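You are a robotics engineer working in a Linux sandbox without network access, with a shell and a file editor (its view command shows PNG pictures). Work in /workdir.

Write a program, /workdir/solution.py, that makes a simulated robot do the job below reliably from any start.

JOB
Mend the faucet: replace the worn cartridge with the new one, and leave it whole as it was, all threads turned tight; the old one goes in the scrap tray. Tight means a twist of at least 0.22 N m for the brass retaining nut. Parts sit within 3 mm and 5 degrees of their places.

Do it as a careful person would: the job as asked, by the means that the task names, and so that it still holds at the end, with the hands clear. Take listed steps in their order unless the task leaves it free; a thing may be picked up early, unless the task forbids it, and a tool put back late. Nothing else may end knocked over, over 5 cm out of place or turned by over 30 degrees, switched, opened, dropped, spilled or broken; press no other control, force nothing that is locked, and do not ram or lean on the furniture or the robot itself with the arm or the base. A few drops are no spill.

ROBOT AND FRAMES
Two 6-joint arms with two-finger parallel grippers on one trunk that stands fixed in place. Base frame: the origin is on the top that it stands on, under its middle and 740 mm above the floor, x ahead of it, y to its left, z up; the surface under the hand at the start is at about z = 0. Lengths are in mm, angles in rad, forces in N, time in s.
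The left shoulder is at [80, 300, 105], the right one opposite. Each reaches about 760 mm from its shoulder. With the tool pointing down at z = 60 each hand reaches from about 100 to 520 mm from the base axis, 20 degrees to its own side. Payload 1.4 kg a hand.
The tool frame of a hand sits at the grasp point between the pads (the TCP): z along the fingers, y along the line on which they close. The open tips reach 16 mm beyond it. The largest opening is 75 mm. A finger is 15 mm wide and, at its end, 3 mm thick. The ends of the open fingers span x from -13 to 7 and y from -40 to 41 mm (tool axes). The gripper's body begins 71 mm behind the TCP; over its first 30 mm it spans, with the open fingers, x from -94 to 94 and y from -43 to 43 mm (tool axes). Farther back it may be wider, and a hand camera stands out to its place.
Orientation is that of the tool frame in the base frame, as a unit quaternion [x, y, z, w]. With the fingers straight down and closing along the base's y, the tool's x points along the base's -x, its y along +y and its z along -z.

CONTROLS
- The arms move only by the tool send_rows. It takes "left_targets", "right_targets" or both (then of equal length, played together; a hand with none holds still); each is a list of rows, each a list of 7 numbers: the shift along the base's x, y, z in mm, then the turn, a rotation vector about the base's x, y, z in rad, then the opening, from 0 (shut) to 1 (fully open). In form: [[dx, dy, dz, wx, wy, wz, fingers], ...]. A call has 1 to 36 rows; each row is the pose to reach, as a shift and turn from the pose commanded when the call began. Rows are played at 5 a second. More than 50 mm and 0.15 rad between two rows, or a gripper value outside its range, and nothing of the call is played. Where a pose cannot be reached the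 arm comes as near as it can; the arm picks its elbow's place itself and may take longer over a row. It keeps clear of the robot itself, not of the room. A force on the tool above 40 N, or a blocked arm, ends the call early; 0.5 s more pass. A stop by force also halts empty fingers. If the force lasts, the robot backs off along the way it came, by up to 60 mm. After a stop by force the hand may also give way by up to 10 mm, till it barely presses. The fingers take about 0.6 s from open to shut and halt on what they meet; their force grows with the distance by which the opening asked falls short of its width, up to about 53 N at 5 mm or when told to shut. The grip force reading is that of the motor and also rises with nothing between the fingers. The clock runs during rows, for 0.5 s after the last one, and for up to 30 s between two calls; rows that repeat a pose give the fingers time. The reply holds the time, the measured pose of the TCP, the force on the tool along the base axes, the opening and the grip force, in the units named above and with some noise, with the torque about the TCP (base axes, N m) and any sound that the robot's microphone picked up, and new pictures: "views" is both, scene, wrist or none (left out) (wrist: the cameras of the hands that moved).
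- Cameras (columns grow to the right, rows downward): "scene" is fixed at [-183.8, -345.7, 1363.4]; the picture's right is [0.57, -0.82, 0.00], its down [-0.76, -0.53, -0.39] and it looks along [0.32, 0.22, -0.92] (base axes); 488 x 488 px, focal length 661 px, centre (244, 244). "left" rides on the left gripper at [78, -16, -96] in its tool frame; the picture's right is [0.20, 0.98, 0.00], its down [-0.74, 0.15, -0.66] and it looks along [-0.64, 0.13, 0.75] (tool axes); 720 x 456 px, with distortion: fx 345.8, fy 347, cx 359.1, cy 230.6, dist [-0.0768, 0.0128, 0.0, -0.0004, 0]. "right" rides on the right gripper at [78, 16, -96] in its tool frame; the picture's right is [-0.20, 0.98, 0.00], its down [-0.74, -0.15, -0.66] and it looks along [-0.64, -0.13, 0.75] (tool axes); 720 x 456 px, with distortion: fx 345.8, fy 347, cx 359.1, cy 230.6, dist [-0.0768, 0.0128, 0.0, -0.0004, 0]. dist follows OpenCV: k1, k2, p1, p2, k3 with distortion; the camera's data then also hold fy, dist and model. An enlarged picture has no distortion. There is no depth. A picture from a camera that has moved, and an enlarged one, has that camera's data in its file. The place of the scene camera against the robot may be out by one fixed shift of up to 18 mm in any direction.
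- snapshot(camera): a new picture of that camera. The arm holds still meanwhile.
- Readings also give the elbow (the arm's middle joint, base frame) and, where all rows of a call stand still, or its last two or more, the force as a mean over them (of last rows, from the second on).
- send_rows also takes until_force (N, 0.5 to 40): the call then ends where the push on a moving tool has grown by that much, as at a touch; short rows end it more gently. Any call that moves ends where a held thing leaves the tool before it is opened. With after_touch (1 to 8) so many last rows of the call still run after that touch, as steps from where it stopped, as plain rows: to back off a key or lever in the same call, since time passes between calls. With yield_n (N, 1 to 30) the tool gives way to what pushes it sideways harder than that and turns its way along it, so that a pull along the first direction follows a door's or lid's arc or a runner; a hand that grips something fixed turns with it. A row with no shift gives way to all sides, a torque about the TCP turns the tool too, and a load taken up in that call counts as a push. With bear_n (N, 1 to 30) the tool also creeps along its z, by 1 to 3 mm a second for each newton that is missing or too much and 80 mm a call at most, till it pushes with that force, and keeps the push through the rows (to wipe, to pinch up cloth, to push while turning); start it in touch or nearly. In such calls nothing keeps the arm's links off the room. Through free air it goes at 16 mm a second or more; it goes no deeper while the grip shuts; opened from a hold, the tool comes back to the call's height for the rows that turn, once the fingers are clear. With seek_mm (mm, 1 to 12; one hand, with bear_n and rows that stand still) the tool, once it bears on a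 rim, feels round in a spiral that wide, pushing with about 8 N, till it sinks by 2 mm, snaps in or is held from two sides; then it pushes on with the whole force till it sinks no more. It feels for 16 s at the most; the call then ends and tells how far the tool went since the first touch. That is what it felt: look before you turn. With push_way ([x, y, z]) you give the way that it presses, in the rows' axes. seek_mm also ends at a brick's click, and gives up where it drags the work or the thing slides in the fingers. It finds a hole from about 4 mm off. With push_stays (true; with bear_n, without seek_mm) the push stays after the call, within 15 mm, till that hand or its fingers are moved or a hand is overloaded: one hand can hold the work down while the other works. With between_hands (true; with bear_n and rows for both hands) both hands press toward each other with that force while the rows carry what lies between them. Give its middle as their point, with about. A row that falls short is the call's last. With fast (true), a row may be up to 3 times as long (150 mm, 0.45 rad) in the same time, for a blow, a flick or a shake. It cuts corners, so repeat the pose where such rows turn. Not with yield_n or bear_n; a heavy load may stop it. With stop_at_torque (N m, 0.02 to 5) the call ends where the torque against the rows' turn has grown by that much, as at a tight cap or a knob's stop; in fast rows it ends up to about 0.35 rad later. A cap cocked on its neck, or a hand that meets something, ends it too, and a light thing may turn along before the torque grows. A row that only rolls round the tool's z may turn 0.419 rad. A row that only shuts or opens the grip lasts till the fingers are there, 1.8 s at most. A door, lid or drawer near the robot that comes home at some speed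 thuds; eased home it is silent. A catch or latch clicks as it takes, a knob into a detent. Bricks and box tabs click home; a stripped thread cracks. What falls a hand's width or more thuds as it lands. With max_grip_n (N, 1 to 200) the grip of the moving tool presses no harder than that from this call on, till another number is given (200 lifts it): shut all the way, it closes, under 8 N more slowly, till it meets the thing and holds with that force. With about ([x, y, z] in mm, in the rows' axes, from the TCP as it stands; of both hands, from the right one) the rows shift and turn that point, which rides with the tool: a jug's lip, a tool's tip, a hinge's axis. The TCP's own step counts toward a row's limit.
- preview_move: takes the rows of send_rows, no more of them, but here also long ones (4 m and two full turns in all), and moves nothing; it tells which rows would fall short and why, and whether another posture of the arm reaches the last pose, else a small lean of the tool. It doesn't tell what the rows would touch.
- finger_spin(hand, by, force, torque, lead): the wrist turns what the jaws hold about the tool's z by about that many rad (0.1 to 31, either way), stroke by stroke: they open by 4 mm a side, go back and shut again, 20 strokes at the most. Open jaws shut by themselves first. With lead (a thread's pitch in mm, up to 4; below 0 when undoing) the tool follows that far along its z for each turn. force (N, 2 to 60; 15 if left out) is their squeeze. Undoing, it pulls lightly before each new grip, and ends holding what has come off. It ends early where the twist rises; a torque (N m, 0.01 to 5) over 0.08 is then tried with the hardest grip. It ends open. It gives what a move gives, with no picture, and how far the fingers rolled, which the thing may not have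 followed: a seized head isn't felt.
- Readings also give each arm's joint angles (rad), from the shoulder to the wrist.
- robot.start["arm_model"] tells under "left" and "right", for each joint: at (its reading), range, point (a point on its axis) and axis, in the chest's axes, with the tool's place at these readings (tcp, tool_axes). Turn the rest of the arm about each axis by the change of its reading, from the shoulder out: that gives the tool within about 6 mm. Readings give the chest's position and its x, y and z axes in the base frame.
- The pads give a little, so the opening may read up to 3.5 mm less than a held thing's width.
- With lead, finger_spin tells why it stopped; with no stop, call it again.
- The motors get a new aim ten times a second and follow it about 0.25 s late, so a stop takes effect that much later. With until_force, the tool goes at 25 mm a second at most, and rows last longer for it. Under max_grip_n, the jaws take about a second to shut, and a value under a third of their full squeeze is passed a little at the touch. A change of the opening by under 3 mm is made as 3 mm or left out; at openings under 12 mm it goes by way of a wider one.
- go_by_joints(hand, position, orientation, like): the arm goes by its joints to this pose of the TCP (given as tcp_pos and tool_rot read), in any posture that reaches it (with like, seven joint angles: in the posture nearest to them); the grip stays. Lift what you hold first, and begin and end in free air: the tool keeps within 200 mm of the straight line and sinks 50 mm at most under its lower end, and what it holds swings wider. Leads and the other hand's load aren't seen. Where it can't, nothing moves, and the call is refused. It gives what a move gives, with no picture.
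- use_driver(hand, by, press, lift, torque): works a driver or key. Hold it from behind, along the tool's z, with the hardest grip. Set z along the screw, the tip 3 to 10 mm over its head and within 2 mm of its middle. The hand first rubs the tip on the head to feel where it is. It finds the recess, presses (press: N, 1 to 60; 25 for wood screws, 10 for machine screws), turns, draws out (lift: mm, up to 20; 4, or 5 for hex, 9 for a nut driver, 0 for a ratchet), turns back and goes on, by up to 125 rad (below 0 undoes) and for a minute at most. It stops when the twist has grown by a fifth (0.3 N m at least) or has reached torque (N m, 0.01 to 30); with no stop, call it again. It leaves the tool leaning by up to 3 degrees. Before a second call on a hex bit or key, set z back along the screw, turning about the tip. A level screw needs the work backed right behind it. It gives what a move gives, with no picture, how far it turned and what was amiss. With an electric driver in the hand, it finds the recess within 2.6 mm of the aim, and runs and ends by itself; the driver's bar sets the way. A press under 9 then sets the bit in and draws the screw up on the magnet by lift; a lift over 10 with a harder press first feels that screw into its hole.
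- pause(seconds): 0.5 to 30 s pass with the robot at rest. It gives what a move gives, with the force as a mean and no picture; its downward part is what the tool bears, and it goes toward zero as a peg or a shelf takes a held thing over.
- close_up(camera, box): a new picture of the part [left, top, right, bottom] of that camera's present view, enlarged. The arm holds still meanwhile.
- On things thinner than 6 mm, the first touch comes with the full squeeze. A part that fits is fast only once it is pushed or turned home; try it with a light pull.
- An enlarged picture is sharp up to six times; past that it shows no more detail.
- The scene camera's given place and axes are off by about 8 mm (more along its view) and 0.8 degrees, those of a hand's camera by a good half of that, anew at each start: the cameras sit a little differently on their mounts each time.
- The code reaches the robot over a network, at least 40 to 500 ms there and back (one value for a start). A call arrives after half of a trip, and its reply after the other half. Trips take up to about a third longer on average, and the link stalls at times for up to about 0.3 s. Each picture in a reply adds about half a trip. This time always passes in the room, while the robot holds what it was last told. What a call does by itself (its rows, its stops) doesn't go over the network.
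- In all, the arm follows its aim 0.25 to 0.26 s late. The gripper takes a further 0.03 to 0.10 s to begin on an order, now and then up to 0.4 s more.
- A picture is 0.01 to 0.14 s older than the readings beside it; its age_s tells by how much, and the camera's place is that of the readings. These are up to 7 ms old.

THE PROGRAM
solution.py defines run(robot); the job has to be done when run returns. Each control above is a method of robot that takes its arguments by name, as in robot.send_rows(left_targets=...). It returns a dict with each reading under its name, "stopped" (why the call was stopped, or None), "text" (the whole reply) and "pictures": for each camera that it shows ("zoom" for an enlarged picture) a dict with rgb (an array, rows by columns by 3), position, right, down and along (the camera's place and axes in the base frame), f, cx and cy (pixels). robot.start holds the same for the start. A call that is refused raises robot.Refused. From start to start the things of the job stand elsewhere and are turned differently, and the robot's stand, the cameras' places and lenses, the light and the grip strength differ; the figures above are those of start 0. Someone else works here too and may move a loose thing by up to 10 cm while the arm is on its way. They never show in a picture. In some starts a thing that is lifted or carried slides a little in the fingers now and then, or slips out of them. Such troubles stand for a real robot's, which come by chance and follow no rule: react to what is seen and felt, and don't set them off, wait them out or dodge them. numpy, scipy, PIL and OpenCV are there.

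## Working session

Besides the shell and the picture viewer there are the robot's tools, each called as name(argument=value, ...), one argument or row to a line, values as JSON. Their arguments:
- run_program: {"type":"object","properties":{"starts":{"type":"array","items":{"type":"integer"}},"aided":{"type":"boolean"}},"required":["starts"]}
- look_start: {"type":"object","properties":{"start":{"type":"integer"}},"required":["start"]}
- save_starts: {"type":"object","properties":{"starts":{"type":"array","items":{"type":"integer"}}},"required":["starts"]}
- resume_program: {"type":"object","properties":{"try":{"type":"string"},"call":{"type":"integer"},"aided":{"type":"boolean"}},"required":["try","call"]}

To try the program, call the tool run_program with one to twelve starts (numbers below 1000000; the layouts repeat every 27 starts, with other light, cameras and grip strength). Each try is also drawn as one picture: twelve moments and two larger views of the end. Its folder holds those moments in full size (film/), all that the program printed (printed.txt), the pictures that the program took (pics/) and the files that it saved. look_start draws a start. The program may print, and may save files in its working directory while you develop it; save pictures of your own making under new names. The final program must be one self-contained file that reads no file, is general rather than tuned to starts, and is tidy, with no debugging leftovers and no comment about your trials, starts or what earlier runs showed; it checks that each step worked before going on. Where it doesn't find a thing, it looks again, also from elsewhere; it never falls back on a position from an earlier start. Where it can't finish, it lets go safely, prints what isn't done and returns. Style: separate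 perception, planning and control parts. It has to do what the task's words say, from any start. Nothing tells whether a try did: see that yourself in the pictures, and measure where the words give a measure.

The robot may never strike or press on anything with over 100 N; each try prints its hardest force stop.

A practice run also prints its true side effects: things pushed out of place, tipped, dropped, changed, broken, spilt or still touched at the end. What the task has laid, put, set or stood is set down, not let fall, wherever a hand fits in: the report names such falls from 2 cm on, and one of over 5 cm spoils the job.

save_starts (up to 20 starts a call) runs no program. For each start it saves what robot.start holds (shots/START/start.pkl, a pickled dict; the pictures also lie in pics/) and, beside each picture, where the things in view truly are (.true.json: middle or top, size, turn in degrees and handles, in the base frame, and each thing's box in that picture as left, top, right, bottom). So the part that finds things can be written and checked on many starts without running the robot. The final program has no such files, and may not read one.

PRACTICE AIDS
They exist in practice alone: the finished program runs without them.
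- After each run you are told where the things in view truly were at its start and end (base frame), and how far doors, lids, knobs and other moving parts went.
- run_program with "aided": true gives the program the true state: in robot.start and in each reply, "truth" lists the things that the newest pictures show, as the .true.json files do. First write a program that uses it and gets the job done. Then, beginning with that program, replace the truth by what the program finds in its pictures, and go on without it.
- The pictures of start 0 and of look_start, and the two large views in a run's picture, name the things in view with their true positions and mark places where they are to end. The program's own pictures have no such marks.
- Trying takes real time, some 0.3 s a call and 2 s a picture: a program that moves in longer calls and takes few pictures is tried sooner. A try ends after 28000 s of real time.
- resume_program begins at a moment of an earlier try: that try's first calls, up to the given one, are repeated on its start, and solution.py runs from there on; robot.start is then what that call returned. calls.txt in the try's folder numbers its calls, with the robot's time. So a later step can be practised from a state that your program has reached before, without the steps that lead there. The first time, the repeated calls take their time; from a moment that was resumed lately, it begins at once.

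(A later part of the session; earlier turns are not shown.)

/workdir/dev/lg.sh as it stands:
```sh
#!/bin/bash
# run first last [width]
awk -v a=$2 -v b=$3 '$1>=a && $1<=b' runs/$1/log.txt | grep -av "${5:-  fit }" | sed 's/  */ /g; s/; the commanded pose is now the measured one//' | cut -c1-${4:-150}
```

```bash
cd /workdir && bash dev/lg.sh 033_start29 206 380 170 "XXXX" | awk 'NR<=150' 
```

```text
206 t=372 TESTDROP new cartridge [208 3 189]
208 t=375 Trouble: a part was let slip.
211 t=380 travel right [271 -415 215] [-1.4 -1.0 2.8 -0.3 -0.2 -0.2]
211 t=380 search left new cartridge
212 t=387 travel left [215 96 249] [0.2 1.4 -0.3 -0.3 -0.0 0.0]
214 t=387 fit FAUCET r8 0.76 [4.3 -1.9 8.2 -0.7 0.1 0.0]
215 t=395 travel left [202 -27 204] [0.3 0.3 -0.4 0.3 0.0 0.3]
217 t=395 fit FAUCET r8 0.81 [0.7 -0.3 0.5 0.2 -0.1 0.2]
217 t=395 identify [213, 216] [207 1 119] 0.61 [210 2 133] tilt 4 T [210.0, -2.0, 120.0] yaw 61.0 tilt 4 z [79.0, 161.0]
218 t=406 travel left [177 104 215] [-0.6 0.6 0.4 -0.0 -0.0 0.2]
219 t=406 suspects T [210.0, -2.0, 120.0] yaw 61.0 tilt 4 z [79.0, 161.0]
220 t=412 travel left [205 107 228] [-0.9 -1.0 -1.8 0.0 0.0 0.0]
221 t=412 suspects T [210.0, -2.0, 120.0] yaw 61.0 tilt 4 z [79.0, 161.0]
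222 t=418 travel left [236 156 217] [0.2 0.9 -0.9 0.3 0.1 0.1]
223 t=418 suspects T [210.0, -2.0, 120.0] yaw 61.0 tilt 4 z [79.0, 161.0]
224 t=420 travel left [274 225 216] [0.9 0.7 -1.6 -0.1 0.8 0.3]
225 t=420 suspects T [210.0, -2.0, 120.0] yaw 61.0 tilt 4 z [79.0, 161.0]
226 t=422 travel left [286 301 216] [-0.4 0.4 0.9 0.5 -0.4 -0.2]
227 t=422 suspects T [210.0, -2.0, 120.0] yaw 61.0 tilt 4 z [79.0, 161.0]
228 t=423 travel left [273 379 216] [-1.1 0.8 -0.3 -0.1 0.6 0.3]
229 t=423 suspects T [210.0, -2.0, 120.0] yaw 61.0 tilt 4 z [79.0, 161.0]
230 t=425 travel left [233 447 217] [1.3 2.1 0.9 0.2 -0.2 -0.4]
231 t=425 suspects T [210.0, -2.0, 120.0] yaw 61.0 tilt 4 z [79.0, 161.0]
232 t=427 travel left [170 498 215] [0.4 -0.6 0.2 0.1 -0.1 0.1]
233 t=427 suspects T [210.0, -2.0, 120.0] yaw 61.0 tilt 4 z [79.0, 161.0]
234 t=433 travel left [171 511 230] [1.7 0.2 -2.1 -0.1 0.3 -0.2]
235 t=433 suspects T [210.0, -2.0, 120.0] yaw 61.0 tilt 4 z [79.0, 161.0]
236 t=436 travel left [271 415 215] [-1.5 -0.6 -0.5 -0.3 0.8 0.0]
236 t=436 search right new cartridge
237 t=443 travel right [241 -49 205] [0.3 -2.7 3.4 0.1 -0.4 -0.0]
239 t=443 fit FAUCET r8 0.83 [3.5 0.1 6.5 0.2 0.1 -0.4]
241 t=452 travel right [204 35 205] [1.0 -0.9 1.3 0.1 -0.2 -0.3]
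243 t=452 fit FAUCET r8 0.79 [2.2 1.6 -0.5 0.1 -0.1 0.1]
243 t=452 identify [238, 242] [208 5 120] 0.63 [210 6 135] tilt 5 T [210.0, -2.0, 120.0] yaw 61.0 tilt 4 z [79.0, 161.0]
244 t=466 travel right [179 -93 220] [0.4 -1.0 1.8 0.1 -0.4 -0.0]
245 t=466 suspects T [210.0, -2.0, 120.0] yaw 61.0 tilt 4 z [79.0, 161.0]
246 t=472 travel right [200 -97 230] [0.7 0.3 -0.2 0.1 -0.2 -0.0]
247 t=472 suspects T [210.0, -2.0, 120.0] yaw 61.0 tilt 4 z [79.0, 161.0]
248 t=479 travel right [243 -147 217] [-1.0 -1.1 0.1 -0.0 0.2 -0.3]
249 t=479 suspects T [210.0, -2.0, 120.0] yaw 61.0 tilt 4 z [79.0, 161.0]
250 t=480 travel right [285 -216 220] [0.2 -1.2 1.5 -0.1 -0.5 -0.4]
251 t=480 suspects T [210.0, -2.0, 120.0] yaw 61.0 tilt 4 z [79.0, 161.0]
252 t=482 travel right [300 -300 219] [-1.5 -2.1 -0.9 -0.2 0.5 -0.1]
253 t=482 suspects T [210.0, -2.0, 120.0] yaw 61.0 tilt 4 z [79.0, 161.0]
254 t=484 travel right [287 -382 219] [-1.0 -0.4 1.3 -0.3 -0.1 -0.5]
255 t=484 suspects T [210.0, -2.0, 120.0] yaw 61.0 tilt 4 z [79.0, 161.0]
256 t=485 travel right [243 -452 219] [-0.6 -0.3 1.6 -0.7 -0.1 -0.1]
257 t=485 suspects T [210.0, -2.0, 120.0] yaw 61.0 tilt 4 z [79.0, 161.0]
258 t=487 travel right [181 -509 217] [0.0 -0.5 -0.4 -0.0 -0.0 -0.4]
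259 t=487 suspects T [210.0, -2.0, 120.0] yaw 61.0 tilt 4 z [79.0, 161.0]
260 t=493 travel right [185 -510 232] [-1.5 0.3 -1.0 0.5 0.6 -0.0]
261 t=493 suspects T [210.0, -2.0, 120.0] yaw 61.0 tilt 4 z [79.0, 161.0]
262 t=496 travel right [271 -415 215] [0.4 -0.5 0.4 -0.0 0.1 -0.0]
263 t=500 travel left [209 4 199] [-4.6 -1.5 -0.3 -0.3 0.9 -0.5]
265 t=500 fit FAUCET r8 0.84 [-1.6 1.1 -1.0 -0.0 0.2 -0.4]
265 t=500 fit CARTRIDGE r0 0.51 [0.1 0.1 5.0 0.0 0.1 -0.0]
265 t=500 gauge new cartridge lift 5.1 yaw 62.2 T [210.0, -2.0, 120.0] yaw 61.0 tilt 4 z [79.0, 161.0]
268 t=502 fit FAUCET r8 0.85 [-1.4 1.5 -0.3 -0.1 -0.0 -0.0]
268 t=502 see new cartridge True [206.0 4.9 130.9] tilt 0 T [210.0, -2.0, 120.0] yaw 61.0 tilt 4 z [79.0, 161.0]
269 t=506 settle [-1.1 0.3 -0.1 0.1 0.1 0.1] sag [1.3 1.6 1.7 0.4 -0.7 0.2]
271 t=509 shut 22.7 22.6 55.2
273 t=518 stroke False lift 5.1 twist -0.04 open 22.3 [1.0 -0.0 -2.2 0.1 0.2 0.2]
275 t=518 fit FAUCET r8 0.86 [-0.6 -0.6 -0.7 0.3 -0.5 -0.1]
275 t=518 fit CARTRIDGE r0 0.44 [-0.2 0.1 1.9 0.1 -0.0 0.0]
275 t=518 gauge new cartridge lift 1.9 yaw -90.1 T [208.0, -1.0, 120.0] yaw -92.0 tilt 2 z [80.0, 160.0]
276 t=520 roll 0.020 twist 0.03 j6 1.785
277 t=520 roll 0.020 twist -0.05 j6 1.804
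278 t=521 roll 0.020 twist 0.02 j6 1.814
279 t=522 roll 0.020 twist -0.04 j6 1.841
280 t=523 roll 0.020 twist -0.03 j6 1.864
281 t=524 roll 0.020 twist -0.04 j6 1.880
282 t=524 roll 0.020 twist -0.03 j6 1.894
283 t=525 roll 0.020 twist -0.07 j6 1.912
284 t=526 roll 0.020 twist -0.08 j6 1.937
285 t=527 roll 0.020 twist -0.11 j6 1.959
286 t=528 roll 0.020 twist -0.02 j6 1.972
287 t=528 roll 0.020 twist -0.09 j6 1.994
289 t=530 roll -0.070 twist 0.01 j6 1.935
291 t=532 Done: put the new cartridge in.
291 t=532 pick left nut lean 8 at [354 182 17] tilt 0
292 t=536 travel left [353 182 82] [1.9 0.7 0.8 -0.0 -0.3 -0.0]
294 t=536 fit NUT r30 0.86 [-3.7 4.1 -4.2 0.8 0.6 -1.1]
294 t=536 see nut True [350.3 185.7 12.8] tilt 1 T [355.0, 176.0, 11.0] yaw -122.0 tilt 0 z [0.0, 22.0]
297 t=539 fit NUT r30 0.87 [-1.1 -1.2 -0.5 0.1 0.1 -0.4]
297 t=539 see nut True [349.2 184.5 12.4] tilt 1 T [355.0, 176.0, 11.0] yaw -122.0 tilt 0 z [0.0, 22.0]
298 t=543 settle [0.1 0.4 0.1 0.0 0.1 -0.1] sag [0.7 1.2 1.7 0.7 -0.4 0.1]
299 t=545 shut 31.4 31.3 54.5
299 t=545 lift_off take nut
300 t=547 slide z=71.4 push 0 [-0.9 0.3 -1.9 0.3 0.5 -0.1] f [-0 -1 -2]
301 t=551 travel left [206 5 200] [-1.3 0.1 -2.8 0.5 0.1 0.1]
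301 t=551 line_up nut 52 nudge [0.0 -0.0 0.0]
303 t=551 fit FAUCET+CARTRIDGE r8 0.71 [-1.0 0.4 -0.9 -0.1 0.1 -0.2]
303 t=551 fit NUT r10 0.82 [0.2 0.1 0.2 -0.5 -0.0 0.3]
303 t=551 see nut True [205.6 4.7 182.4] tilt 1 T [209.0, 0.0, 179.0] yaw -153.0 tilt 1 z [168.0, 191.0]
304 t=554 slide z=168.5 push 0 [1.4 0.3 -1.6 0.4 0.0 -0.2] f [1 -3 2]
304 t=554 line_up nut 29 nudge [0.0 -0.0 0.0]
306 t=554 fit FAUCET+CARTRIDGE r8 0.78 [-0.2 1.0 -0.1 -0.3 0.2 0.2]
306 t=554 fit NUT r10 0.81 [-0.1 0.2 0.2 0.4 0.3 0.2]
306 t=554 see nut True [207.8 4.9 152.1] tilt 1 T [210.0, -1.0, 148.0] yaw -154.0 tilt 1 z [137.0, 160.0]
307 t=558 settle [-0.6 -0.5 -0.9 0.3 0.1 -0.2] sag [1.8 2.6 2.5 0.3 -1.0 0.3]
309 t=558 fit FAUCET+CARTRIDGE r8 0.78 [-0.4 0.6 -0.2 -0.2 0.1 0.1]
309 t=558 fit NUT r10 0.82 [-0.0 0.0 0.0 -0.0 0.0 -0.1]
309 t=558 see nut True [206.9 4.6 153.6] tilt 0 T [210.0, -1.0, 150.0] yaw -154.0 tilt 0 z [139.0, 161.0]
310 t=560 slide z=144.5 push 0 [-1.2 0.5 21.2 -2.8 -1.3 -0.1] f [1 -2 12]
311 t=561 slide z=169.0 push 0 [-0.1 1.5 -2.9 0.5 0.2 0.1] f [-2 3 -2]
311 t=561 line_up nut 29 nudge [0.0 -0.0 0.0]
313 t=561 fit FAUCET+CARTRIDGE r8 0.79 [0.6 1.0 -0.6 -0.1 0.1 0.2]
313 t=561 fit NUT r10 0.81 [-0.0 0.0 0.0 0.3 0.1 0.0]
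313 t=561 see nut True [207.0 6.5 151.6] tilt 1 T [209.0, 0.0, 148.0] yaw -154.0 tilt 0 z [137.0, 159.0]
314 t=565 settle [0.2 0.1 -0.9 0.2 0.2 0.1] sag [1.5 3.9 3.3 0.1 -0.8 0.3]
316 t=565 fit FAUCET+CARTRIDGE r8 0.74 [-0.6 -0.1 -0.5 -0.1 0.1 -0.1]
316 t=565 fit NUT r10 0.76 [-0.4 -0.1 -0.0 -0.1 -0.1 0.1]
316 t=565 see nut True [207.9 5.2 153.0] tilt 0 T [211.0, 0.0, 149.0] yaw -153.0 tilt 0 z [138.0, 160.0]
317 t=569 settle [0.7 -0.0 -0.0 0.0 -0.0 0.0] sag [0.5 4.2 3.0 -0.4 -0.3 0.1]
319 t=569 fit FAUCET+CARTRIDGE r8 0.78 [-0.7 0.1 -0.3 -0.1 0.1 0.0]
319 t=569 fit NUT r10 0.80 [0.4 0.1 -0.0 -0.1 0.0 -0.1]
319 t=569 see nut True [207.8 4.4 153.7] tilt 0 T [211.0, -1.0, 150.0] yaw -154.0 tilt 0 z [139.0, 161.0]
320 t=573 settle [-0.6 -0.1 -1.0 0.2 0.1 0.0] sag [1.5 5.5 4.1 -0.4 -0.8 0.3]
322 t=573 fit FAUCET+CARTRIDGE r8 0.78 [-0.6 -0.0 -0.2 -0.1 0.1 -0.0]
322 t=573 fit NUT r10 0.82 [-0.0 0.0 0.0 0.1 0.0 -0.0]
322 t=573 see nut True [206.4 4.4 153.0] tilt 0 T [210.0, -1.0, 149.0] yaw -154.0 tilt 0 z [138.0, 160.0]
323 t=576 slide z=144.5 push 0 [-1.1 0.7 21.2 -2.7 -1.3 0.1] f [1 -1 11]
324 t=577 slide z=169.0 push 0 [0.2 1.7 -2.3 0.4 0.4 0.1] f [-2 4 -3]
324 t=577 line_up nut 29 nudge [0.6 -1.2 0.0]
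326 t=577 fit FAUCET+CARTRIDGE r8 0.79 [0.5 0.6 -0.7 -0.1 0.1 0.1]
326 t=577 fit NUT r10 0.82 [0.0 0.0 -0.0 0.1 0.1 -0.1]
326 t=577 see nut True [206.9 6.3 152.2] tilt 1 T [209.0, 0.0, 149.0] yaw -154.0 tilt 0 z [138.0, 160.0]
327 t=581 settle [-0.2 0.1 0.8 0.1 0.0 0.0] sag [1.6 4.2 3.7 0.2 -0.9 0.3]
329 t=581 fit FAUCET+CARTRIDGE r8 0.78 [-0.2 0.1 -0.4 -0.1 0.1 -0.0]
329 t=581 fit NUT r10 0.80 [0.0 -0.1 0.0 -0.1 -0.1 -0.1]
329 t=581 see nut True [207.9 4.2 154.6] tilt 0 T [211.0, -1.0, 151.0] yaw -154.0 tilt 0 z [140.0, 162.0]
330 t=584 settle [0.8 -0.2 0.2 0.0 0.1 -0.0] sag [0.7 4.2 3.0 -0.5 -0.3 0.1]
332 t=584 fit FAUCET+CARTRIDGE r8 0.77 [0.3 0.2 -0.3 -0.1 0.1 0.1]
332 t=584 fit NUT r10 0.80 [0.0 -0.0 -0.0 -0.0 -0.1 0.1]
332 t=584 see nut True [208.6 3.6 154.2] tilt 0 T [211.0, -2.0, 150.0] yaw -154.0 tilt 0 z [139.0, 162.0]
333 t=588 settle [-0.7 -0.8 -0.0 -0.0 0.0 -0.1] sag [2.3 4.5 2.7 -1.1 -1.3 0.4]
335 t=588 fit FAUCET+CARTRIDGE r8 0.78 [-0.3 -0.1 -0.2 -0.1 0.1 -0.1]
335 t=588 fit NUT r10 0.79 [0.0 -0.0 0.0 0.1 0.0 0.0]
335 t=588 see nut True [208.1 3.3 154.0] tilt 0 T [211.0, -2.0, 150.0] yaw -154.0 tilt 0 z [139.0, 161.0]
336 t=592 settle [0.2 0.9 -0.1 0.3 0.1 0.3] sag [1.2 4.0 3.6 0.3 -0.7 0.2]
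338 t=592 fit FAUCET+CARTRIDGE r8 0.78 [-0.3 -0.2 -0.1 -0.1 0.1 -0.0]
338 t=592 fit NUT r10 0.80 [-0.0 0.0 -0.0 -0.1 0.1 -0.2]
338 t=592 see nut True [207.9 4.5 154.5] tilt 0 T [211.0, -1.0, 150.0] yaw -154.0 tilt 0 z [139.0, 162.0]
339 t=595 slide z=144.5 push 0 [-0.6 0.8 21.2 -2.6 -1.4 0.1] f [0 -1 12]
340 t=596 slide z=169.0 push 0 [0.3 0.6 -1.7 0.4 0.3 -0.2] f [-0 2 -2]
340 t=596 line_up nut 29 nudge [-0.6 1.2 0.0]
342 t=596 fit FAUCET+CARTRIDGE r8 0.78 [-0.2 -0.0 -0.4 -0.1 0.2 -0.0]
342 t=596 fit NUT r10 0.80 [-0.0 0.0 -0.0 0.2 -0.1 0.0]
342 t=596 see nut True [207.9 3.9 152.9] tilt 1 T [211.0, -2.0, 149.0] yaw -154.0 tilt 0 z [138.0, 160.0]
343 t=600 settle [-0.1 0.3 -1.5 0.4 0.1 0.1] sag [1.2 6.0 5.4 0.5 -0.6 0.2]
```

```bash
cd /workdir && cat src/d_world.py src/g_arm.py
```

```text
# ----------------------------------------------------------------------------
# Keeping track of where things are
# ----------------------------------------------------------------------------

class Part:
    """A part of the faucet, with what carries it: the faucet, the table, an arm, or None while it is lost.

    width    what the opening reads when the part is held
    tips     the height in its own frame that the fingertips stay above
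    facings  the ways that a hand may face to hold it
    waist    the height and the width at which it is held when it has fallen over
    gates    the lifts above its seat at which it is lined up before it goes lower
    landing  the lift at which it comes to rest before it is pressed or turned home
    rest     how it stands on the table
    falls    the turns in degrees about x and y with which it may lie on a level top,
    props    and those with which it may lean on something
    period   the turn in degrees about its z axis after which it looks the same
    wobble   how far it may be turned about its own axes from where it is thought to be
    tried    the poses of the hand that have failed to take it
    dropped  whether it got to where it is by a fall
    """

    facings, period = ALL_ROUND, 0
    falls, props = [(0, 0), (0, 90), (0, 180)], [(0, y) for y in (23, 45, 68, 113, 135, 158)]

    def __init__(self, name, colour, carrier):
        self.name, self.colour, self.carrier, self.local = name, colour, carrier, HOME
        self.tried, self.dropped = [], False

    @property
    def pose(self):
        return self.carrier.pose @ self.local if self.carrier else self.local

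    @property
    def middle(self):
        return carry(self.pose, middle_of(self.solids))

    @property
    def bulk(self):
        return self.bulk_at(self.pose)

    def bulk_at(self, pose):
        """The middle of the part's thickest piece."""
        return carry(pose, self.solids[0].middle)

    @property
    def lift(self):
        return self.local[2, 3]

    def put(self, carrier, pose):
        self.carrier, self.local = carrier, inverse(carrier.pose) @ pose if carrier else pose

    def seat(self, faucet, lift=0.0, yaw=0.0):
        self.carrier, self.local = faucet, raised(turn(Z * yaw), lift)

    def guesses(self, pose, spread):
        """The pose, and its turns about each axis that it may be well off about."""
        turns = [0.75 * sign * far * axis for far, axis in zip(spread[3:], HOME[:3, :3]) for sign in (1, -1)
                 if far > 0.09]
        return [pose] + [pose @ turn(vector, middle_of(self.solids)) for vector in turns]

    def stances(self, point, x, y):
        """The poses all round with the part's bulk at this point, turned by so many degrees about y and x."""
        yaws = np.arange(0, 360 if y % 180 else max(self.period, 1), 15) * DEG
        return [pose @ shift(-self.solids[0].middle)
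                for pose in turns_of(shift(point) @ turn(X * x * DEG) @ turn(Y * y * DEG), yaws)]


class Lever(Part):
    solids, width, tips, waist, gates, landing = LEVER, 34.6, 147, (150, 34.6), (19,), 2
    facings = np.add.outer((-90, 90), np.arange(-30, 31, 10)).ravel() * DEG
    rest, period, wobble = turn(X * 11 * DEG, -18 * Y) @ shift(-144 * Z), 360, (0.05, 0.05, 0.15)
    falls = [(6, 0), (6, 90), (0, 180), (6, 270)]
    props = [*itertools.product((-25, 30), (0, 90, 180, 270)), *itertools.product([0], (40, 140, 220, 320))]


class Dome(Part):
    solids, width, tips, waist, gates, landing = DOME, 48.4, 118.5, (122, 48.4), (48, 22), 1.5
    rest, wobble = shift(-115 * Z), (0.02, 0.02, 0.002)


class Nut(Part):
    solids, width, tips, waist, gates, landing = NUT, 31.4, 124.5, (116, 36.8), (52, 29), 6
    facings = np.arange(30, 360, 60) * DEG
    rest, period, wobble = shift(-111 * Z), 60, (0.02, 0.02, 0.45)


class Cartridge(Part):
    solids, width, tips, waist, gates, landing = CARTRIDGE, 22.7, 124.5, (101, 32.6), (52, 35), 4
    rest, falls, wobble = shift(-77 * Z), Part.falls[:2], (0.2, 0.2, 0.002)


class Table:
    """The table top, with the grid cells that are not free. It carries whatever lies loose."""

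    pose, taken = HOME, None


class Faucet:
    """The faucet's pose: `pose` as the last sight showed it, and `steady` from a Kalman filter
    that also learns the joint offsets of the arms from all sights of it."""

    TOP = shift(Z * 130)
    NOISE = np.diag(np.square([1.5] * 3 + [0.008] * 3))

    def __init__(self, chains):
        self.chains, self.lost = chains, True
        self.pose = self.steady = self.covariance = None

    def restart(self, sight, seen):
        self.steady, self.lost = shift(place(seen) * (1, 1, 0)) @ turn(Z * yaw_of(seen)), False
        self.covariance = np.diag(np.square([0.03] * 6 * len(self.chains) + [40, 40, 0.1]))
        self.update(sight, seen)

    def update(self, sight, seen):
        chain, before = sight.camera.chain, sight.tool
        first = 6 * self.chains.index(chain)
        slope = np.zeros((6, len(self.covariance)))
        slope[:, first:first + 6] = -chain.jacobian(sight.joints, place(seen @ self.TOP))
        slope[[0, 1, 5], [-3, -2, -1]] = 1
        self.covariance[-3:, -3:] += np.diag(np.square([0.3, 0.3, 0.002]))
        gain = self.covariance @ slope.T @ inverse(slope @ self.covariance @ slope.T + self.NOISE)
        step = gain @ difference(seen @ self.TOP, self.steady @ self.TOP)
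        self.covariance -= gain @ slope @ self.covariance
        for each, change in zip(self.chains, step[:-3].reshape(-1, 6)):
            each.offsets += change
        self.steady = moved(self.steady, [*step[-3:-1], 0, 0, 0, step[-1]])
        self.pose = sight.tool @ inverse(before) @ seen


class World:
    """All that is known of the things on the table."""

    SURE = 0.45     # share of a thing's outline that has to be found
    CLEAR = 0.65    # share that leaves no doubt

    def __init__(self, chains):
        self.chains, self.faucet, self.table, self.tray = chains, Faucet(chains), Table(), None
        self.lever, self.dome = Lever("lever", CHROME, self.faucet), Dome("dome", CHROME, self.faucet)
        self.nut, self.worn = Nut("nut", BRASS, self.faucet), Cartridge("worn cartridge", BROWN, self.faucet)
        self.new = Cartridge("new cartridge", BLUE, None)
        self.parts = [self.lever, self.dome, self.nut, self.worn, self.new]

    def bodies(self, without=()):
        """The faucet and the parts as (solids, pose)."""
        parts = [(part.solids, part.pose) for part in self.parts if part.carrier and part not in without]
        return parts + ([] if self.faucet in without else [(FAUCET, self.faucet.pose)])

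    def assembly(self):
        """The parts that are known to sit in their very places, and their solids with the faucet's."""
        home = [part for part in (self.lever, self.dome, self.worn, self.new)
                if part.carrier is self.faucet and np.allclose(part.local, HOME)]
        return home, sum((part.solids for part in home), FAUCET)

    def is_on_faucet(self, point):
        x, y, z = carry(inverse(self.faucet.pose), point)
        return np.hypot(x, y) < 60 and z > 85

    def is_in_tray(self, point):
        return self.tray is not None and np.all(np.abs(carry(inverse(self.tray), point)) < (45, 65, 40))

    def is_free(self, point):
        """Whether the bulk of a part can be at this point."""
        gaps = [solid.distance(carry(inverse(pose), point)) for solids, pose in self.bodies() for solid in solids]
        return self.is_on_faucet(point) or (point[2] > -8 and min(gaps) > -4)

    def found(self, part, pose):
        """Note where a lost part has turned up: loose, or back in its place."""
        local = inverse(self.faucet.pose) @ pose
        x, y, z = part.bulk_at(local) - part.bulk_at(HOME)
        if np.hypot(x, y) < 6 and abs(z) < 14 and tilt_of(local) < 0.15:
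            part.seat(self.faucet, max(z, 0.1), yaw_of(local))
        else:
            part.put(self.table, pose)

    def lose(self, part):
        """Note that a part is not where it was thought to be."""
        if part.carrier is self.faucet:
            self.faucet.lost = True
        else:
            part.put(None, part.pose)

    def spot_faucet(self, sights):
        pose, share, sight = find_faucet(sights, self.assembly()[1])
        if share < self.SURE:
            raise Trouble("the faucet is not to be seen")
        self.faucet.restart(sight, pose)

    def map_table(self, sights):
        """Note the clutter and the tray, and about where the new cartridge is if that is not known."""
        self.table.taken, self.tray = clutter(sights), find_tray(sights)
        for spot in spots_in(np.any([coloured_cells(sight, BLUE) for sight in sights], 0))[:1]:
            if not self.new.carrier:
                self.new.put(None, shift(spot) @ self.new.rest)

    def see_faucet(self, sight, rough=False):
        """Correct the faucet's pose and the arm's joint offsets. Returns whether it was seen."""
        (home, solids), expected = self.assembly(), self.faucet.steady
        others = self.bodies(without=[self.faucet, *home])
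        fit = HOME, 0.0
        if not rough:
            fit = sight.locate(solids, [expected], 8, 4, [3, 3, 2, 0.015, 0.015, 0.02], others)
        if fit[1] < self.SURE:
            tilts = itertools.product((-4, 0, 4), (-4, 0, 4), (-8, -4, 0, 4, 8))
            guesses = [turn(np.multiply(tilt, DEG), place(expected @ Faucet.TOP)) @ expected for tilt in tilts]
            fit = sight.locate(solids, guesses, 36, 24, ROUGH, others, tries=6)
        if fit[1] >= self.SURE:
            self.faucet.update(sight, fit[0])
        return fit[1] >= self.SURE

    def see(self, part, sight):
        """Correct a part's pose. Returns whether it was seen about where it was thought to be."""
        if part.carrier is self.faucet:
            return self.see_faucet(sight)
        searches = [(30, 20, [20, 20, 12, 0.25, 0.25, part.wobble[2]])]
        if part.carrier is self.table:
            searches.insert(0, (30, 8, [20, 20, 5, *part.wobble]))
        elif part.carrier.camera is sight.camera:
            searches.insert(0, (10, 8, [2.5, 2.5, 2.5, 0.1, 0.1, min(part.wobble[2], 0.08)]))
        for reach, depth, spread in searches:
            pose, share = sight.locate(part.solids, part.guesses(part.pose, spread), reach, depth, spread,
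                                       self.bodies(without=[part]))
            if share >= self.SURE:
                part.put(part.carrier, pose)
                return True
        return False

    def gauge(self, part, sight):
        """How high a part on the faucet sits above its seat, and how it is turned there."""
        spread = [0.1, 0.1, 4, 0.005, 0.005, part.wobble[2]]
        level = self.faucet.pose @ turn(Z * yaw_of(part.local))
        guesses = [guess for lift in (0, 3, 6) for guess in part.guesses(raised(level, lift), spread)]
        pose, share = sight.locate(part.solids, guesses, 0, 0, spread, self.bodies(without=[part]))
        if share < 0.7 * self.SURE:
            part.put(None, part.pose)
            raise Trouble(f"the {part.name} is not to be seen on the faucet")
        local = inverse(self.faucet.pose) @ pose
        return local[2, 3], yaw_of(local)

    def suspects(self, part, sight, earlier):
        """Points in a sight where a lost part may be, those nearest to where it was first."""
        view, cells = sight.views[0], coloured_cells(sight, part.colour) & (GRID[..., 0] < 500)
        if part is not self.new:
            cells &= changed_cells(sight, earlier)
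        known = [*self.bodies(without=[self.faucet]), ([BODY, SPOUT], self.faucet.pose)]
        cells[cells] = ~hidden_by(known, GRID[cells], view.eye)
        points = []
        for pixel in map(view.project, spots_in(cells)):
            on_slab = SLAB.distance(carry(inverse(self.faucet.pose), view.at_height(pixel, 30) - Z)) < 0
            points.append(view.at_height(pixel, 18 + 30 * on_slab))
        return sorted(points, key=lambda point: np.linalg.norm(point - part.bulk))

    def identify(self, part, sights, point):
        """The likeliest pose of a lost part near a point, as two sights show it: (pose, share of outline found)."""
        spread, others, fits = [15, 15, 15, 0.15, 0.15, part.wobble[2]], self.bodies(), [(None, 0.0)]
        for ways, doubt in ((part.falls, 0.0), (part.props, 0.04)):
            for way, (first, second) in itertools.product(ways, (sights, sights[::-1])):
                fit = first.locate(part.solids, part.stances(point, *way), 28, 20, spread, others, tries=2)
                check = second.locate(part.solids, fit[:1], 10, 10, spread, others)
                colour = max(sight.colour_share(part.colour, part.solids, fit[0], others) for sight in sights)
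                if colour > 0.3 and self.is_free(part.bulk_at(fit[0])):
                    fits.append((best_of([fit, check])[0], (fit[1] + check[1]) / 2 - doubt))
            if best_of(fits)[1] > self.CLEAR + 0.05:
                break
        return best_of(fits)


# ============================================================================
# Control
# ============================================================================

class Stopped(Trouble):
    """The robot ended a move early."""


class Dropped(Trouble):
    """A held part left the fingers."""


class Arm:
    """One arm with its gripper and its camera.

    Its joints are soft and have friction, so each is aimed a little past where it is wanted.
    """

    FRICTION = np.array([4.8, 6, 9.5, 10, 7.5, 7.3]) * 1e-3     # rad by which a moving joint trails its aim,
    FRICTION_PER_MM = np.array([0, 0.021, 0, 0, 0, 0]) * 1e-3   # and more for each mm that the arm reaches out
    STIFFNESS = np.array([80, 80, 90, 10, 10, 8]) * 1e3     # N mm per rad

    def __init__(self, robot, side):
        self.robot, self.side, self.sense = robot, side, 1 if side == "left" else -1
        start = robot.start
        self.chain = Chain(start["arm_model"][side], frame(start["chest position"], start["chest axes"]))
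        self.read(start)
        self.camera = HandCamera(self.chain, start["pictures"][side], self.pose)
        self.aim, self.aim_known, self.sag = self.joints, False, np.zeros(6)
        self.fingers, self.held_width, self.pivot = 1.0, 0.0, PAD
        self.heard, self.retired, self.stations = "", False, []

    def read(self, reply):
        axes = Rotation.from_quat(reply[f"{self.side}_tool_rot"]).as_matrix().T
        self.joints = self.chain.fold(frame(reply[f"{self.side}_tcp_pos"], axes))
        self.opening, self.twist = reply[f"{self.side}_opening"], reply[f"{self.side}_torque"][2]
        self.reply = reply

    @property
    def pose(self):
        return self.chain.pose_at(self.joints)

    def friction(self, pose):
        return self.FRICTION + self.FRICTION_PER_MM * np.linalg.norm((place(pose) - self.chain.base)[:2])

    def miss(self, pose):
        """The way from where the pivot is to where it would be at this pose."""
        return carry(pose, self.pivot) - carry(self.pose, self.pivot)

    def rows_to(self, first, last, stride, swing):
        """Aims from one to the other that lie no farther apart than a row may."""
        for count in range(1, 200):
            aims = np.linspace(first, last, count + 1)
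            poses = [self.chain.unfold(aim)[2] for aim in aims]
            if all(np.all(gaps_between(a, b) <= (stride, swing)) for a, b in zip(poses, poses[1:])):
                return list(aims[1:])
        raise Trouble("a move is out of reach")

    def play(self, aims, stride=46, **options):
        """Send joint aims as rows."""
        swing = 0.42 if options.get("fast") else 0.14
        aims = np.clip(aims, self.chain.limits[:, 0] + 0.004, self.chain.limits[:, 1] - 0.004)
        aims = [aim for a, b in zip([self.aim, *aims], aims) for aim in self.rows_to(a, b, stride, swing)]
        for first in range(0, len(aims), 36):
            batch, origin = aims[first:first + 36], self.chain.unfold(self.aim)[2]
            rows = [[*difference(self.chain.unfold(aim)[2], origin).tolist(), self.fingers] for aim in batch]
            self.read(self.robot.send_rows(**{f"{self.side}_targets": rows}, views="none", **options))
            self.heard += "".join(line for line in self.reply["text"].splitlines() if line.startswith("heard"))
            self.aim, self.retired = batch[-1], False
            stopped = self.reply["stopped"] or "out of reach" in self.reply["text"] and "a pose is out of reach"
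            if stopped:
                self.aim, self.aim_known = self.joints, False
            if self.held_width and (self.opening < 4 or "left the tool" in str(stopped)):
                self.held_width = 0.0
                raise Dropped("a part slipped from the fingers")
            if stopped:
                raise Stopped(stopped)

    def follow(self, poses, push=0.0, **options):
        """Lead the tool through the poses, while it pushes upward with `push` newtons."""
        aims, last, lead = [], self.joints, None
        for pose in poses:
            joints = self.chain.joints_for(self.chain.within_reach(pose, self.pivot))
            give = push * self.chain.jacobian(joints, carry(pose, self.pivot))[2] / self.STIFFNESS
            lead = np.clip(give / 1.5e-3, -1, 1) if lead is None else lead
            lead, last = np.clip(lead + (joints - last) / 1.5e-3, -1, 1), joints
            aims.append(joints - self.sag + give + lead * self.friction(pose))
        self.play(aims + aims[-1:], **options)

    def slide(self, pose, step=6.0, push=0.0):
        """Move in a straight line, by `step` mm a row."""
        start = self.pose
        way, angle = gaps_between(pose, start)
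        count = int(max(way / step, angle / 0.1)) + 1
        self.follow([blend(start, pose, (k + 1) / count) for k in range(count)], push)

    def settle(self, pose):
        """Come to rest right at a pose close by: a dying tremble takes the friction out."""
        joints = self.chain.joints_for(self.chain.within_reach(pose, self.pivot))
        way = np.where(joints > self.joints, 1, -1) * self.friction(pose)
        self.play([joints - self.sag + size * way for size in np.repeat([1.6, -1.4, 1.2, -1, 0.8, -0.5, 0], 2)[:-1]])
        slope, miss = self.chain.jacobian(joints, carry(pose, self.pivot))[:3], self.miss(pose)
        if np.linalg.norm(miss) < 5:
            self.sag = np.clip(self.sag - 0.7 * np.linalg.pinv(slope) @ np.clip(miss, -3, 3), -0.008, 0.008)

    def travel(self, pose):
        """Go to a pose by way of the free air above everything."""
        if not self.aim_known:
            self.follow(way_up(self.pose))
            self.renew_aim()
        up, down = way_up(self.pose), way_up(pose)[::-1]
        self.follow(up[1:] + way_across(self.chain, up[-1], down[0]) + down, stride=32 if self.held_width else 46)

    def renew_aim(self):
        """After a stop the robot's aim is only roughly known: give it one outright."""
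        aim = np.clip(self.aim, self.chain.limits[:, 0] + 0.05, self.chain.limits[:, 1] - 0.05)
        pose = self.chain.unfold(aim)[2]
        self.read(self.robot.go_by_joints(hand=self.side, position=place(pose).tolist(),
                                          orientation=Rotation.from_matrix(pose[:3, :3]).as_quat().tolist(),
                                          like=self.reply[f"{self.side}_joint angles"]))
        self.aim, self.aim_known = aim, True

    def retire(self):
        """Wait out of the other arm's way."""
        if not self.retired:
            self.travel(hand_pose(self.chain.base + 240 * heading(0.5 * self.sense) + TRAVEL_HEIGHT * Z,
                                  0.5 * self.sense))
            self.retired = True

    def roll(self, angle):
        """Turn the wrist's aim by a small angle, counterclockwise seen from above. Returns whether it could."""
        aim = self.aim + np.eye(6)[5] * angle * self.chain.axes[5, 2]
        if abs(aim[5]) > self.chain.limits[5, 1]:
            return False
        self.play([aim])
        return True

    def relax(self):
        self.play([self.joints - self.sag])

    def open_to(self, opening):
        """Set the opening that the next move goes to."""
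        self.fingers, self.held_width, self.pivot = min(opening / 75, 1.0), 0.0, PAD

    def release(self, opening):
        self.relax()
        self.open_to(opening)
        self.play([self.aim])

    def back_off(self):
        """Open the fingers and draw them back along their length."""
        self.release(self.opening + PLAY)
        self.slide(self.pose @ shift(-90 * Z), step=12)

    def shut(self, width, leeway=2.5):
        """Shut the fingers. Returns whether they hold something of this width."""
        self.fingers = 0.0
        self.play([self.aim])
        self.held_width = self.opening if abs(self.opening - width) < leeway else 0.0
        return self.held_width > 0

    def look(self, point=None, radius=55):
        """Take a wide picture, and a close one round the point."""
        picture = self.robot.snapshot(camera=self.side)["pictures"][self.side]
        sight = Sight(self.camera, picture, self.opening, loaded=self.held_width > 0)
        self.joints, view = sight.joints, sight.views[0]
        if point is not None and sight.shows(point):
            half = radius * view.pixels_per_mm(point)
            box = np.clip([view.project(point) - half, view.project(point) + half], 0, view.size)
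            reply = self.robot.close_up(camera=self.side, box=box.ravel().tolist())
            sight.pictures.append(View(reply["pictures"]["zoom"]))
        return sight

    def scan(self):
        """Sights of all the table round the arm. The first ones are kept, and calibrate the camera."""
        if not self.stations:
            self.slide(hand_pose(self.chain.base + (270, 0, 170), 0), step=40)
        sights = []
        for azimuth, sense in self.sense * np.array(STATIONS):
            self.travel(overview_pose(self.chain, azimuth * DEG, 240, sense))
            sights.append(self.look())
        if not self.stations:
            self.camera.calibrate(sights)
            self.stations = sights
        return sights

    def overview(self, point):
        """A sight of the table that shows the point clear of the fingers."""
        out = np.clip(np.linalg.norm((point - self.chain.base)[:2]) + 70, 220, 400)
        self.travel(overview_pose(self.chain, self.chain.outward(point) + self.sense * 40 / out, out, self.sense))
        return self.look()
```

```bash
cd /workdir && for r in runs/032_start* runs/033_start*; do echo "== $r"; grep -a -n "gauge new\|Done: put the new" $r/log.txt | cut -d: -f2- | sed 's/  */ /g' | cut -c1-130; awk '/gauge new/{buf=""} /roll/{buf=buf" "$6} /Done: put the new/{print "   twists:" buf}' $r/log.txt; done
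```

```text
== runs/032_start29
== runs/032_start31
268 t=501 gauge new cartridge lift 5.0 yaw -165.0 T [203.0, -110.0, 120.0] yaw 141.0 tilt 4 z [80.0, 161.0]
276 t=516 gauge new cartridge lift -1.0 yaw -13.1 T [202.0, -111.0, 117.0] yaw -71.0 tilt 1 z [77.0, 156.0]
283 t=525 Done: put the new cartridge in.
   twists: -0.04 -0.08 -0.31 0.08
== runs/032_start33
== runs/032_start35
300 t=449 gauge new cartridge lift 0.2 yaw 120.1 T [204.0, 36.0, 117.0] yaw -127.0 tilt 0 z [77.0, 156.0]
310 t=462 gauge new cartridge lift -0.4 yaw 126.3 T [204.0, 36.0, 117.0] yaw -127.0 tilt 0 z [77.0, 156.0]
318 t=470 Done: put the new cartridge in.
   twists: -0.04 0.0 -0.05 -0.27 0.05
== runs/032_start37
== runs/032_start38
== runs/032_start39
220 t=417 gauge new cartridge lift 5.0 yaw -165.1 T [230.0, -43.0, 120.0] yaw 159.0 tilt 1 z [81.0, 160.0]
230 t=438 gauge new cartridge lift 0.0 yaw -33.7 T [230.0, -44.0, 117.0] yaw -70.0 tilt 0 z [77.0, 156.0]
237 t=447 Done: put the new cartridge in.
   twists: -0.07 -0.12 -0.27 0.03
== runs/032_start40
== runs/032_start42
290 t=502 gauge new cartridge lift 1.8 yaw -150.0 T [246.0, -49.0, 120.0] yaw 9.0 tilt 3 z [80.0, 160.0]
300 t=523 gauge new cartridge lift 4.7 yaw 59.6 T [244.0, -47.0, 120.0] yaw -141.0 tilt 2 z [80.0, 161.0]
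307 t=535 gauge new cartridge lift 0.3 yaw 139.3 T [246.0, -48.0, 117.0] yaw -64.0 tilt 1 z [77.0, 157.0]
312 t=541 Done: put the new cartridge in.
   twists: -0.2 0.05
== runs/032_start43
216 t=371 gauge new cartridge lift 4.1 yaw 150.1 T [173.0, -32.0, 120.0] yaw 164.0 tilt 2 z [80.0, 160.0]
226 t=386 gauge new cartridge lift 3.9 yaw 164.9 T [173.0, -32.0, 121.0] yaw 179.0 tilt 2 z [81.0, 161.0]
233 t=397 gauge new cartridge lift -0.9 yaw -103.8 T [172.0, -33.0, 117.0] yaw -92.0 tilt 0 z [77.0, 156.0]
241 t=405 Done: put the new cartridge in.
   twists: -0.01 -0.11 -0.19 -0.35 0.03
== runs/032_start46
226 t=469 gauge new cartridge lift 1.6 yaw -45.1 T [193.0, 31.0, 120.0] yaw -97.0 tilt 2 z [80.0, 160.0]
235 t=484 gauge new cartridge lift 3.6 yaw -42.6 T [193.0, 31.0, 120.0] yaw -94.0 tilt 3 z [80.0, 161.0]
242 t=494 gauge new cartridge lift 4.0 yaw -14.3 T [193.0, 30.0, 120.0] yaw -66.0 tilt 3 z [80.0, 161.0]
249 t=509 gauge new cartridge lift 4.1 yaw 77.2 T [195.0, 30.0, 120.0] yaw 25.0 tilt 3 z [80.0, 161.0]
256 t=528 gauge new cartridge lift 4.1 yaw -86.9 T [195.0, 30.0, 121.0] yaw -139.0 tilt 1 z [81.0, 160.0]
263 t=540 gauge new cartridge lift 1.0 yaw -53.6 T [194.0, 30.0, 117.0] yaw -108.0 tilt 1 z [77.0, 157.0]
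271 t=552 Done: put the new cartridge in.
   twists: 0.0 -0.03 -0.07 -0.23 0.06
== runs/032_start47
338 t=517 gauge new cartridge lift 3.7 yaw -165.0 T [225.0, -92.0, 120.0] yaw -140.0 tilt 1 z [81.0, 160.0]
346 t=527 gauge new cartridge lift 0.4 yaw -86.1 T [226.0, -93.0, 117.0] yaw -63.0 tilt 0 z [78.0, 157.0]
353 t=533 Done: put the new cartridge in.
   twists: -0.04 -0.03 -0.23 0.02
== runs/033_start29
265 t=500 gauge new cartridge lift 5.1 yaw 62.2 T [210.0, -2.0, 120.0] yaw 61.0 tilt 4 z [79.0, 161.0]
275 t=518 gauge new cartridge lift 1.9 yaw -90.1 T [208.0, -1.0, 120.0] yaw -92.0 tilt 2 z [80.0, 160.0]
291 t=532 Done: put the new cartridge in.
   twists: 0.03 -0.05 0.02 -0.04 -0.03 -0.04 -0.03 -0.07 -0.08 -0.11 -0.02 -0.09 0.01
== runs/033_start31
252 t=491 gauge new cartridge lift 5.0 yaw -165.0 T [203.0, -110.0, 120.0] yaw 141.0 tilt 3 z [80.0, 160.0]
260 t=505 gauge new cartridge lift -0.8 yaw -13.7 T [202.0, -111.0, 117.0] yaw -72.0 tilt 1 z [77.0, 157.0]
268 t=515 Done: put the new cartridge in.
   twists: -0.03 -0.07 -0.1 -0.37 0.02
== runs/033_start33
359 t=794 gauge new cartridge lift 3.4 yaw -119.9 T [156.0, -62.0, 120.0] yaw -88.0 tilt 3 z [80.0, 160.0]
369 t=814 gauge new cartridge lift 2.0 yaw -15.0 T [156.0, -63.0, 120.0] yaw 17.0 tilt 3 z [80.0, 161.0]
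377 t=824 Done: put the new cartridge in.
   twists: -0.05 -0.07 -0.1 -0.2 0.08
== runs/033_start35
== runs/033_start37
255 t=462 gauge new cartridge lift 3.0 yaw 179.7 T [301.0, -148.0, 120.0] yaw 36.0 tilt 2 z [80.0, 160.0]
263 t=478 gauge new cartridge lift 3.4 yaw 19.8 T [299.0, -148.0, 120.0] yaw -123.0 tilt 3 z [80.0, 160.0]
270 t=491 gauge new cartridge lift -1.7 yaw 100.7 T [300.0, -148.0, 117.0] yaw -43.0 tilt 2 z [77.0, 157.0]
276 t=497 Done: put the new cartridge in.
   twists: -0.05 -0.21 0.05
== runs/033_start38
268 t=561 gauge new cartridge lift 4.8 yaw 70.1 T [253.0, -63.0, 120.0] yaw 98.0 tilt 4 z [79.0, 161.0]
277 t=578 gauge new cartridge lift 3.9 yaw -177.7 T [251.0, -62.0, 121.0] yaw -153.0 tilt 1 z [81.0, 161.0]
284 t=590 gauge new cartridge lift 0.3 yaw -91.6 T [252.0, -63.0, 117.0] yaw -69.0 tilt 1 z [77.0, 157.0]
292 t=599 Done: put the new cartridge in.
   twists: -0.03 -0.06 -0.19 -0.31 0.07
== runs/033_start39
263 t=536 gauge new cartridge lift 4.5 yaw 45.2 T [230.0, -44.0, 120.0] yaw 84.0 tilt 1 z [81.0, 160.0]
274 t=561 gauge new cartridge lift 0.8 yaw -114.1 T [229.0, -43.0, 117.0] yaw -75.0 tilt 1 z [77.0, 156.0]
286 t=575 Done: put the new cartridge in.
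   twists: -0.05 -0.05 -0.06 -0.05 -0.04 -0.07 -0.09 -0.31 0.04
== runs/033_start40
232 t=460 gauge new cartridge lift -0.4 yaw 149.9 T [172.0, -158.0, 117.0] yaw -107.0 tilt 0 z [77.0, 156.0]
242 t=477 gauge new cartridge lift -0.4 yaw 159.1 T [172.0, -158.0, 117.0] yaw -105.0 tilt 0 z [78.0, 157.0]
251 t=488 Done: put the new cartridge in.
   twists: -0.04 0.01 -0.05 -0.1 -0.28 0.03
== runs/033_start43
237 t=431 gauge new cartridge lift 4.0 yaw 120.0 T [173.0, -32.0, 120.0] yaw 164.0 tilt 2 z [80.0, 160.0]
248 t=449 gauge new cartridge lift 3.9 yaw 133.7 T [173.0, -32.0, 120.0] yaw 178.0 tilt 3 z [80.0, 161.0]
255 t=456 gauge new cartridge lift 3.7 yaw 140.2 T [172.0, -32.0, 121.0] yaw -176.0 tilt 1 z [81.0, 161.0]
262 t=465 gauge new cartridge lift -0.8 yaw -134.3 T [172.0, -33.0, 117.0] yaw -91.0 tilt 0 z [77.0, 156.0]
268 t=471 Done: put the new cartridge in.
   twists: -0.09 -0.22 0.02
== runs/033_start47
329 t=583 gauge new cartridge lift 3.5 yaw -135.1 T [226.0, -93.0, 120.0] yaw 54.0 tilt 1 z [81.0, 160.0]
338 t=598 gauge new cartridge lift 4.5 yaw 70.5 T [225.0, -93.0, 120.0] yaw -100.0 tilt 1 z [81.0, 160.0]
345 t=605 gauge new cartridge lift 3.3 yaw 74.6 T [225.0, -92.0, 121.0] yaw -95.0 tilt 3 z [80.0, 162.0]
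352 t=613 gauge new cartridge lift -1.6 yaw 109.0 T [225.0, -92.0, 117.0] yaw -63.0 tilt 2 z [77.0, 157.0]
358 t=618 Done: put the new cartridge in.
   twists: -0.05 -0.22 0.02
== runs/033_start57
265 t=520 gauge new cartridge lift 5.6 yaw -90.1 T [237.0, -115.0, 120.0] yaw 84.0 tilt 1 z [80.0, 160.0]
274 t=536 gauge new cartridge lift 4.6 yaw -11.0 T [237.0, -115.0, 120.0] yaw 161.0 tilt 2 z [80.0, 161.0]
281 t=547 gauge new cartridge lift -0.8 yaw 81.7 T [236.0, -115.0, 117.0] yaw -113.0 tilt 0 z [77.0, 156.0]
290 t=558 Done: put the new cartridge in.
   twists: -0.03 -0.05 -0.08 -0.19 -0.35 0.06
== runs/033_start61
308 t=608 gauge new cartridge lift 5.6 yaw 45.2 T [215.0, -183.0, 120.0] yaw 89.0 tilt 2 z [80.0, 160.0]
316 t=621 gauge new cartridge lift 3.3 yaw 147.9 T [213.0, -182.0, 120.0] yaw -171.0 tilt 2 z [80.0, 160.0]
323 t=632 gauge new cartridge lift 0.0 yaw -123.0 T [213.0, -183.0, 118.0] yaw -87.0 tilt 1 z [78.0, 158.0]
331 t=640 Done: put the new cartridge in.
   twists: -0.05 -0.07 -0.08 -0.23 0.08
```

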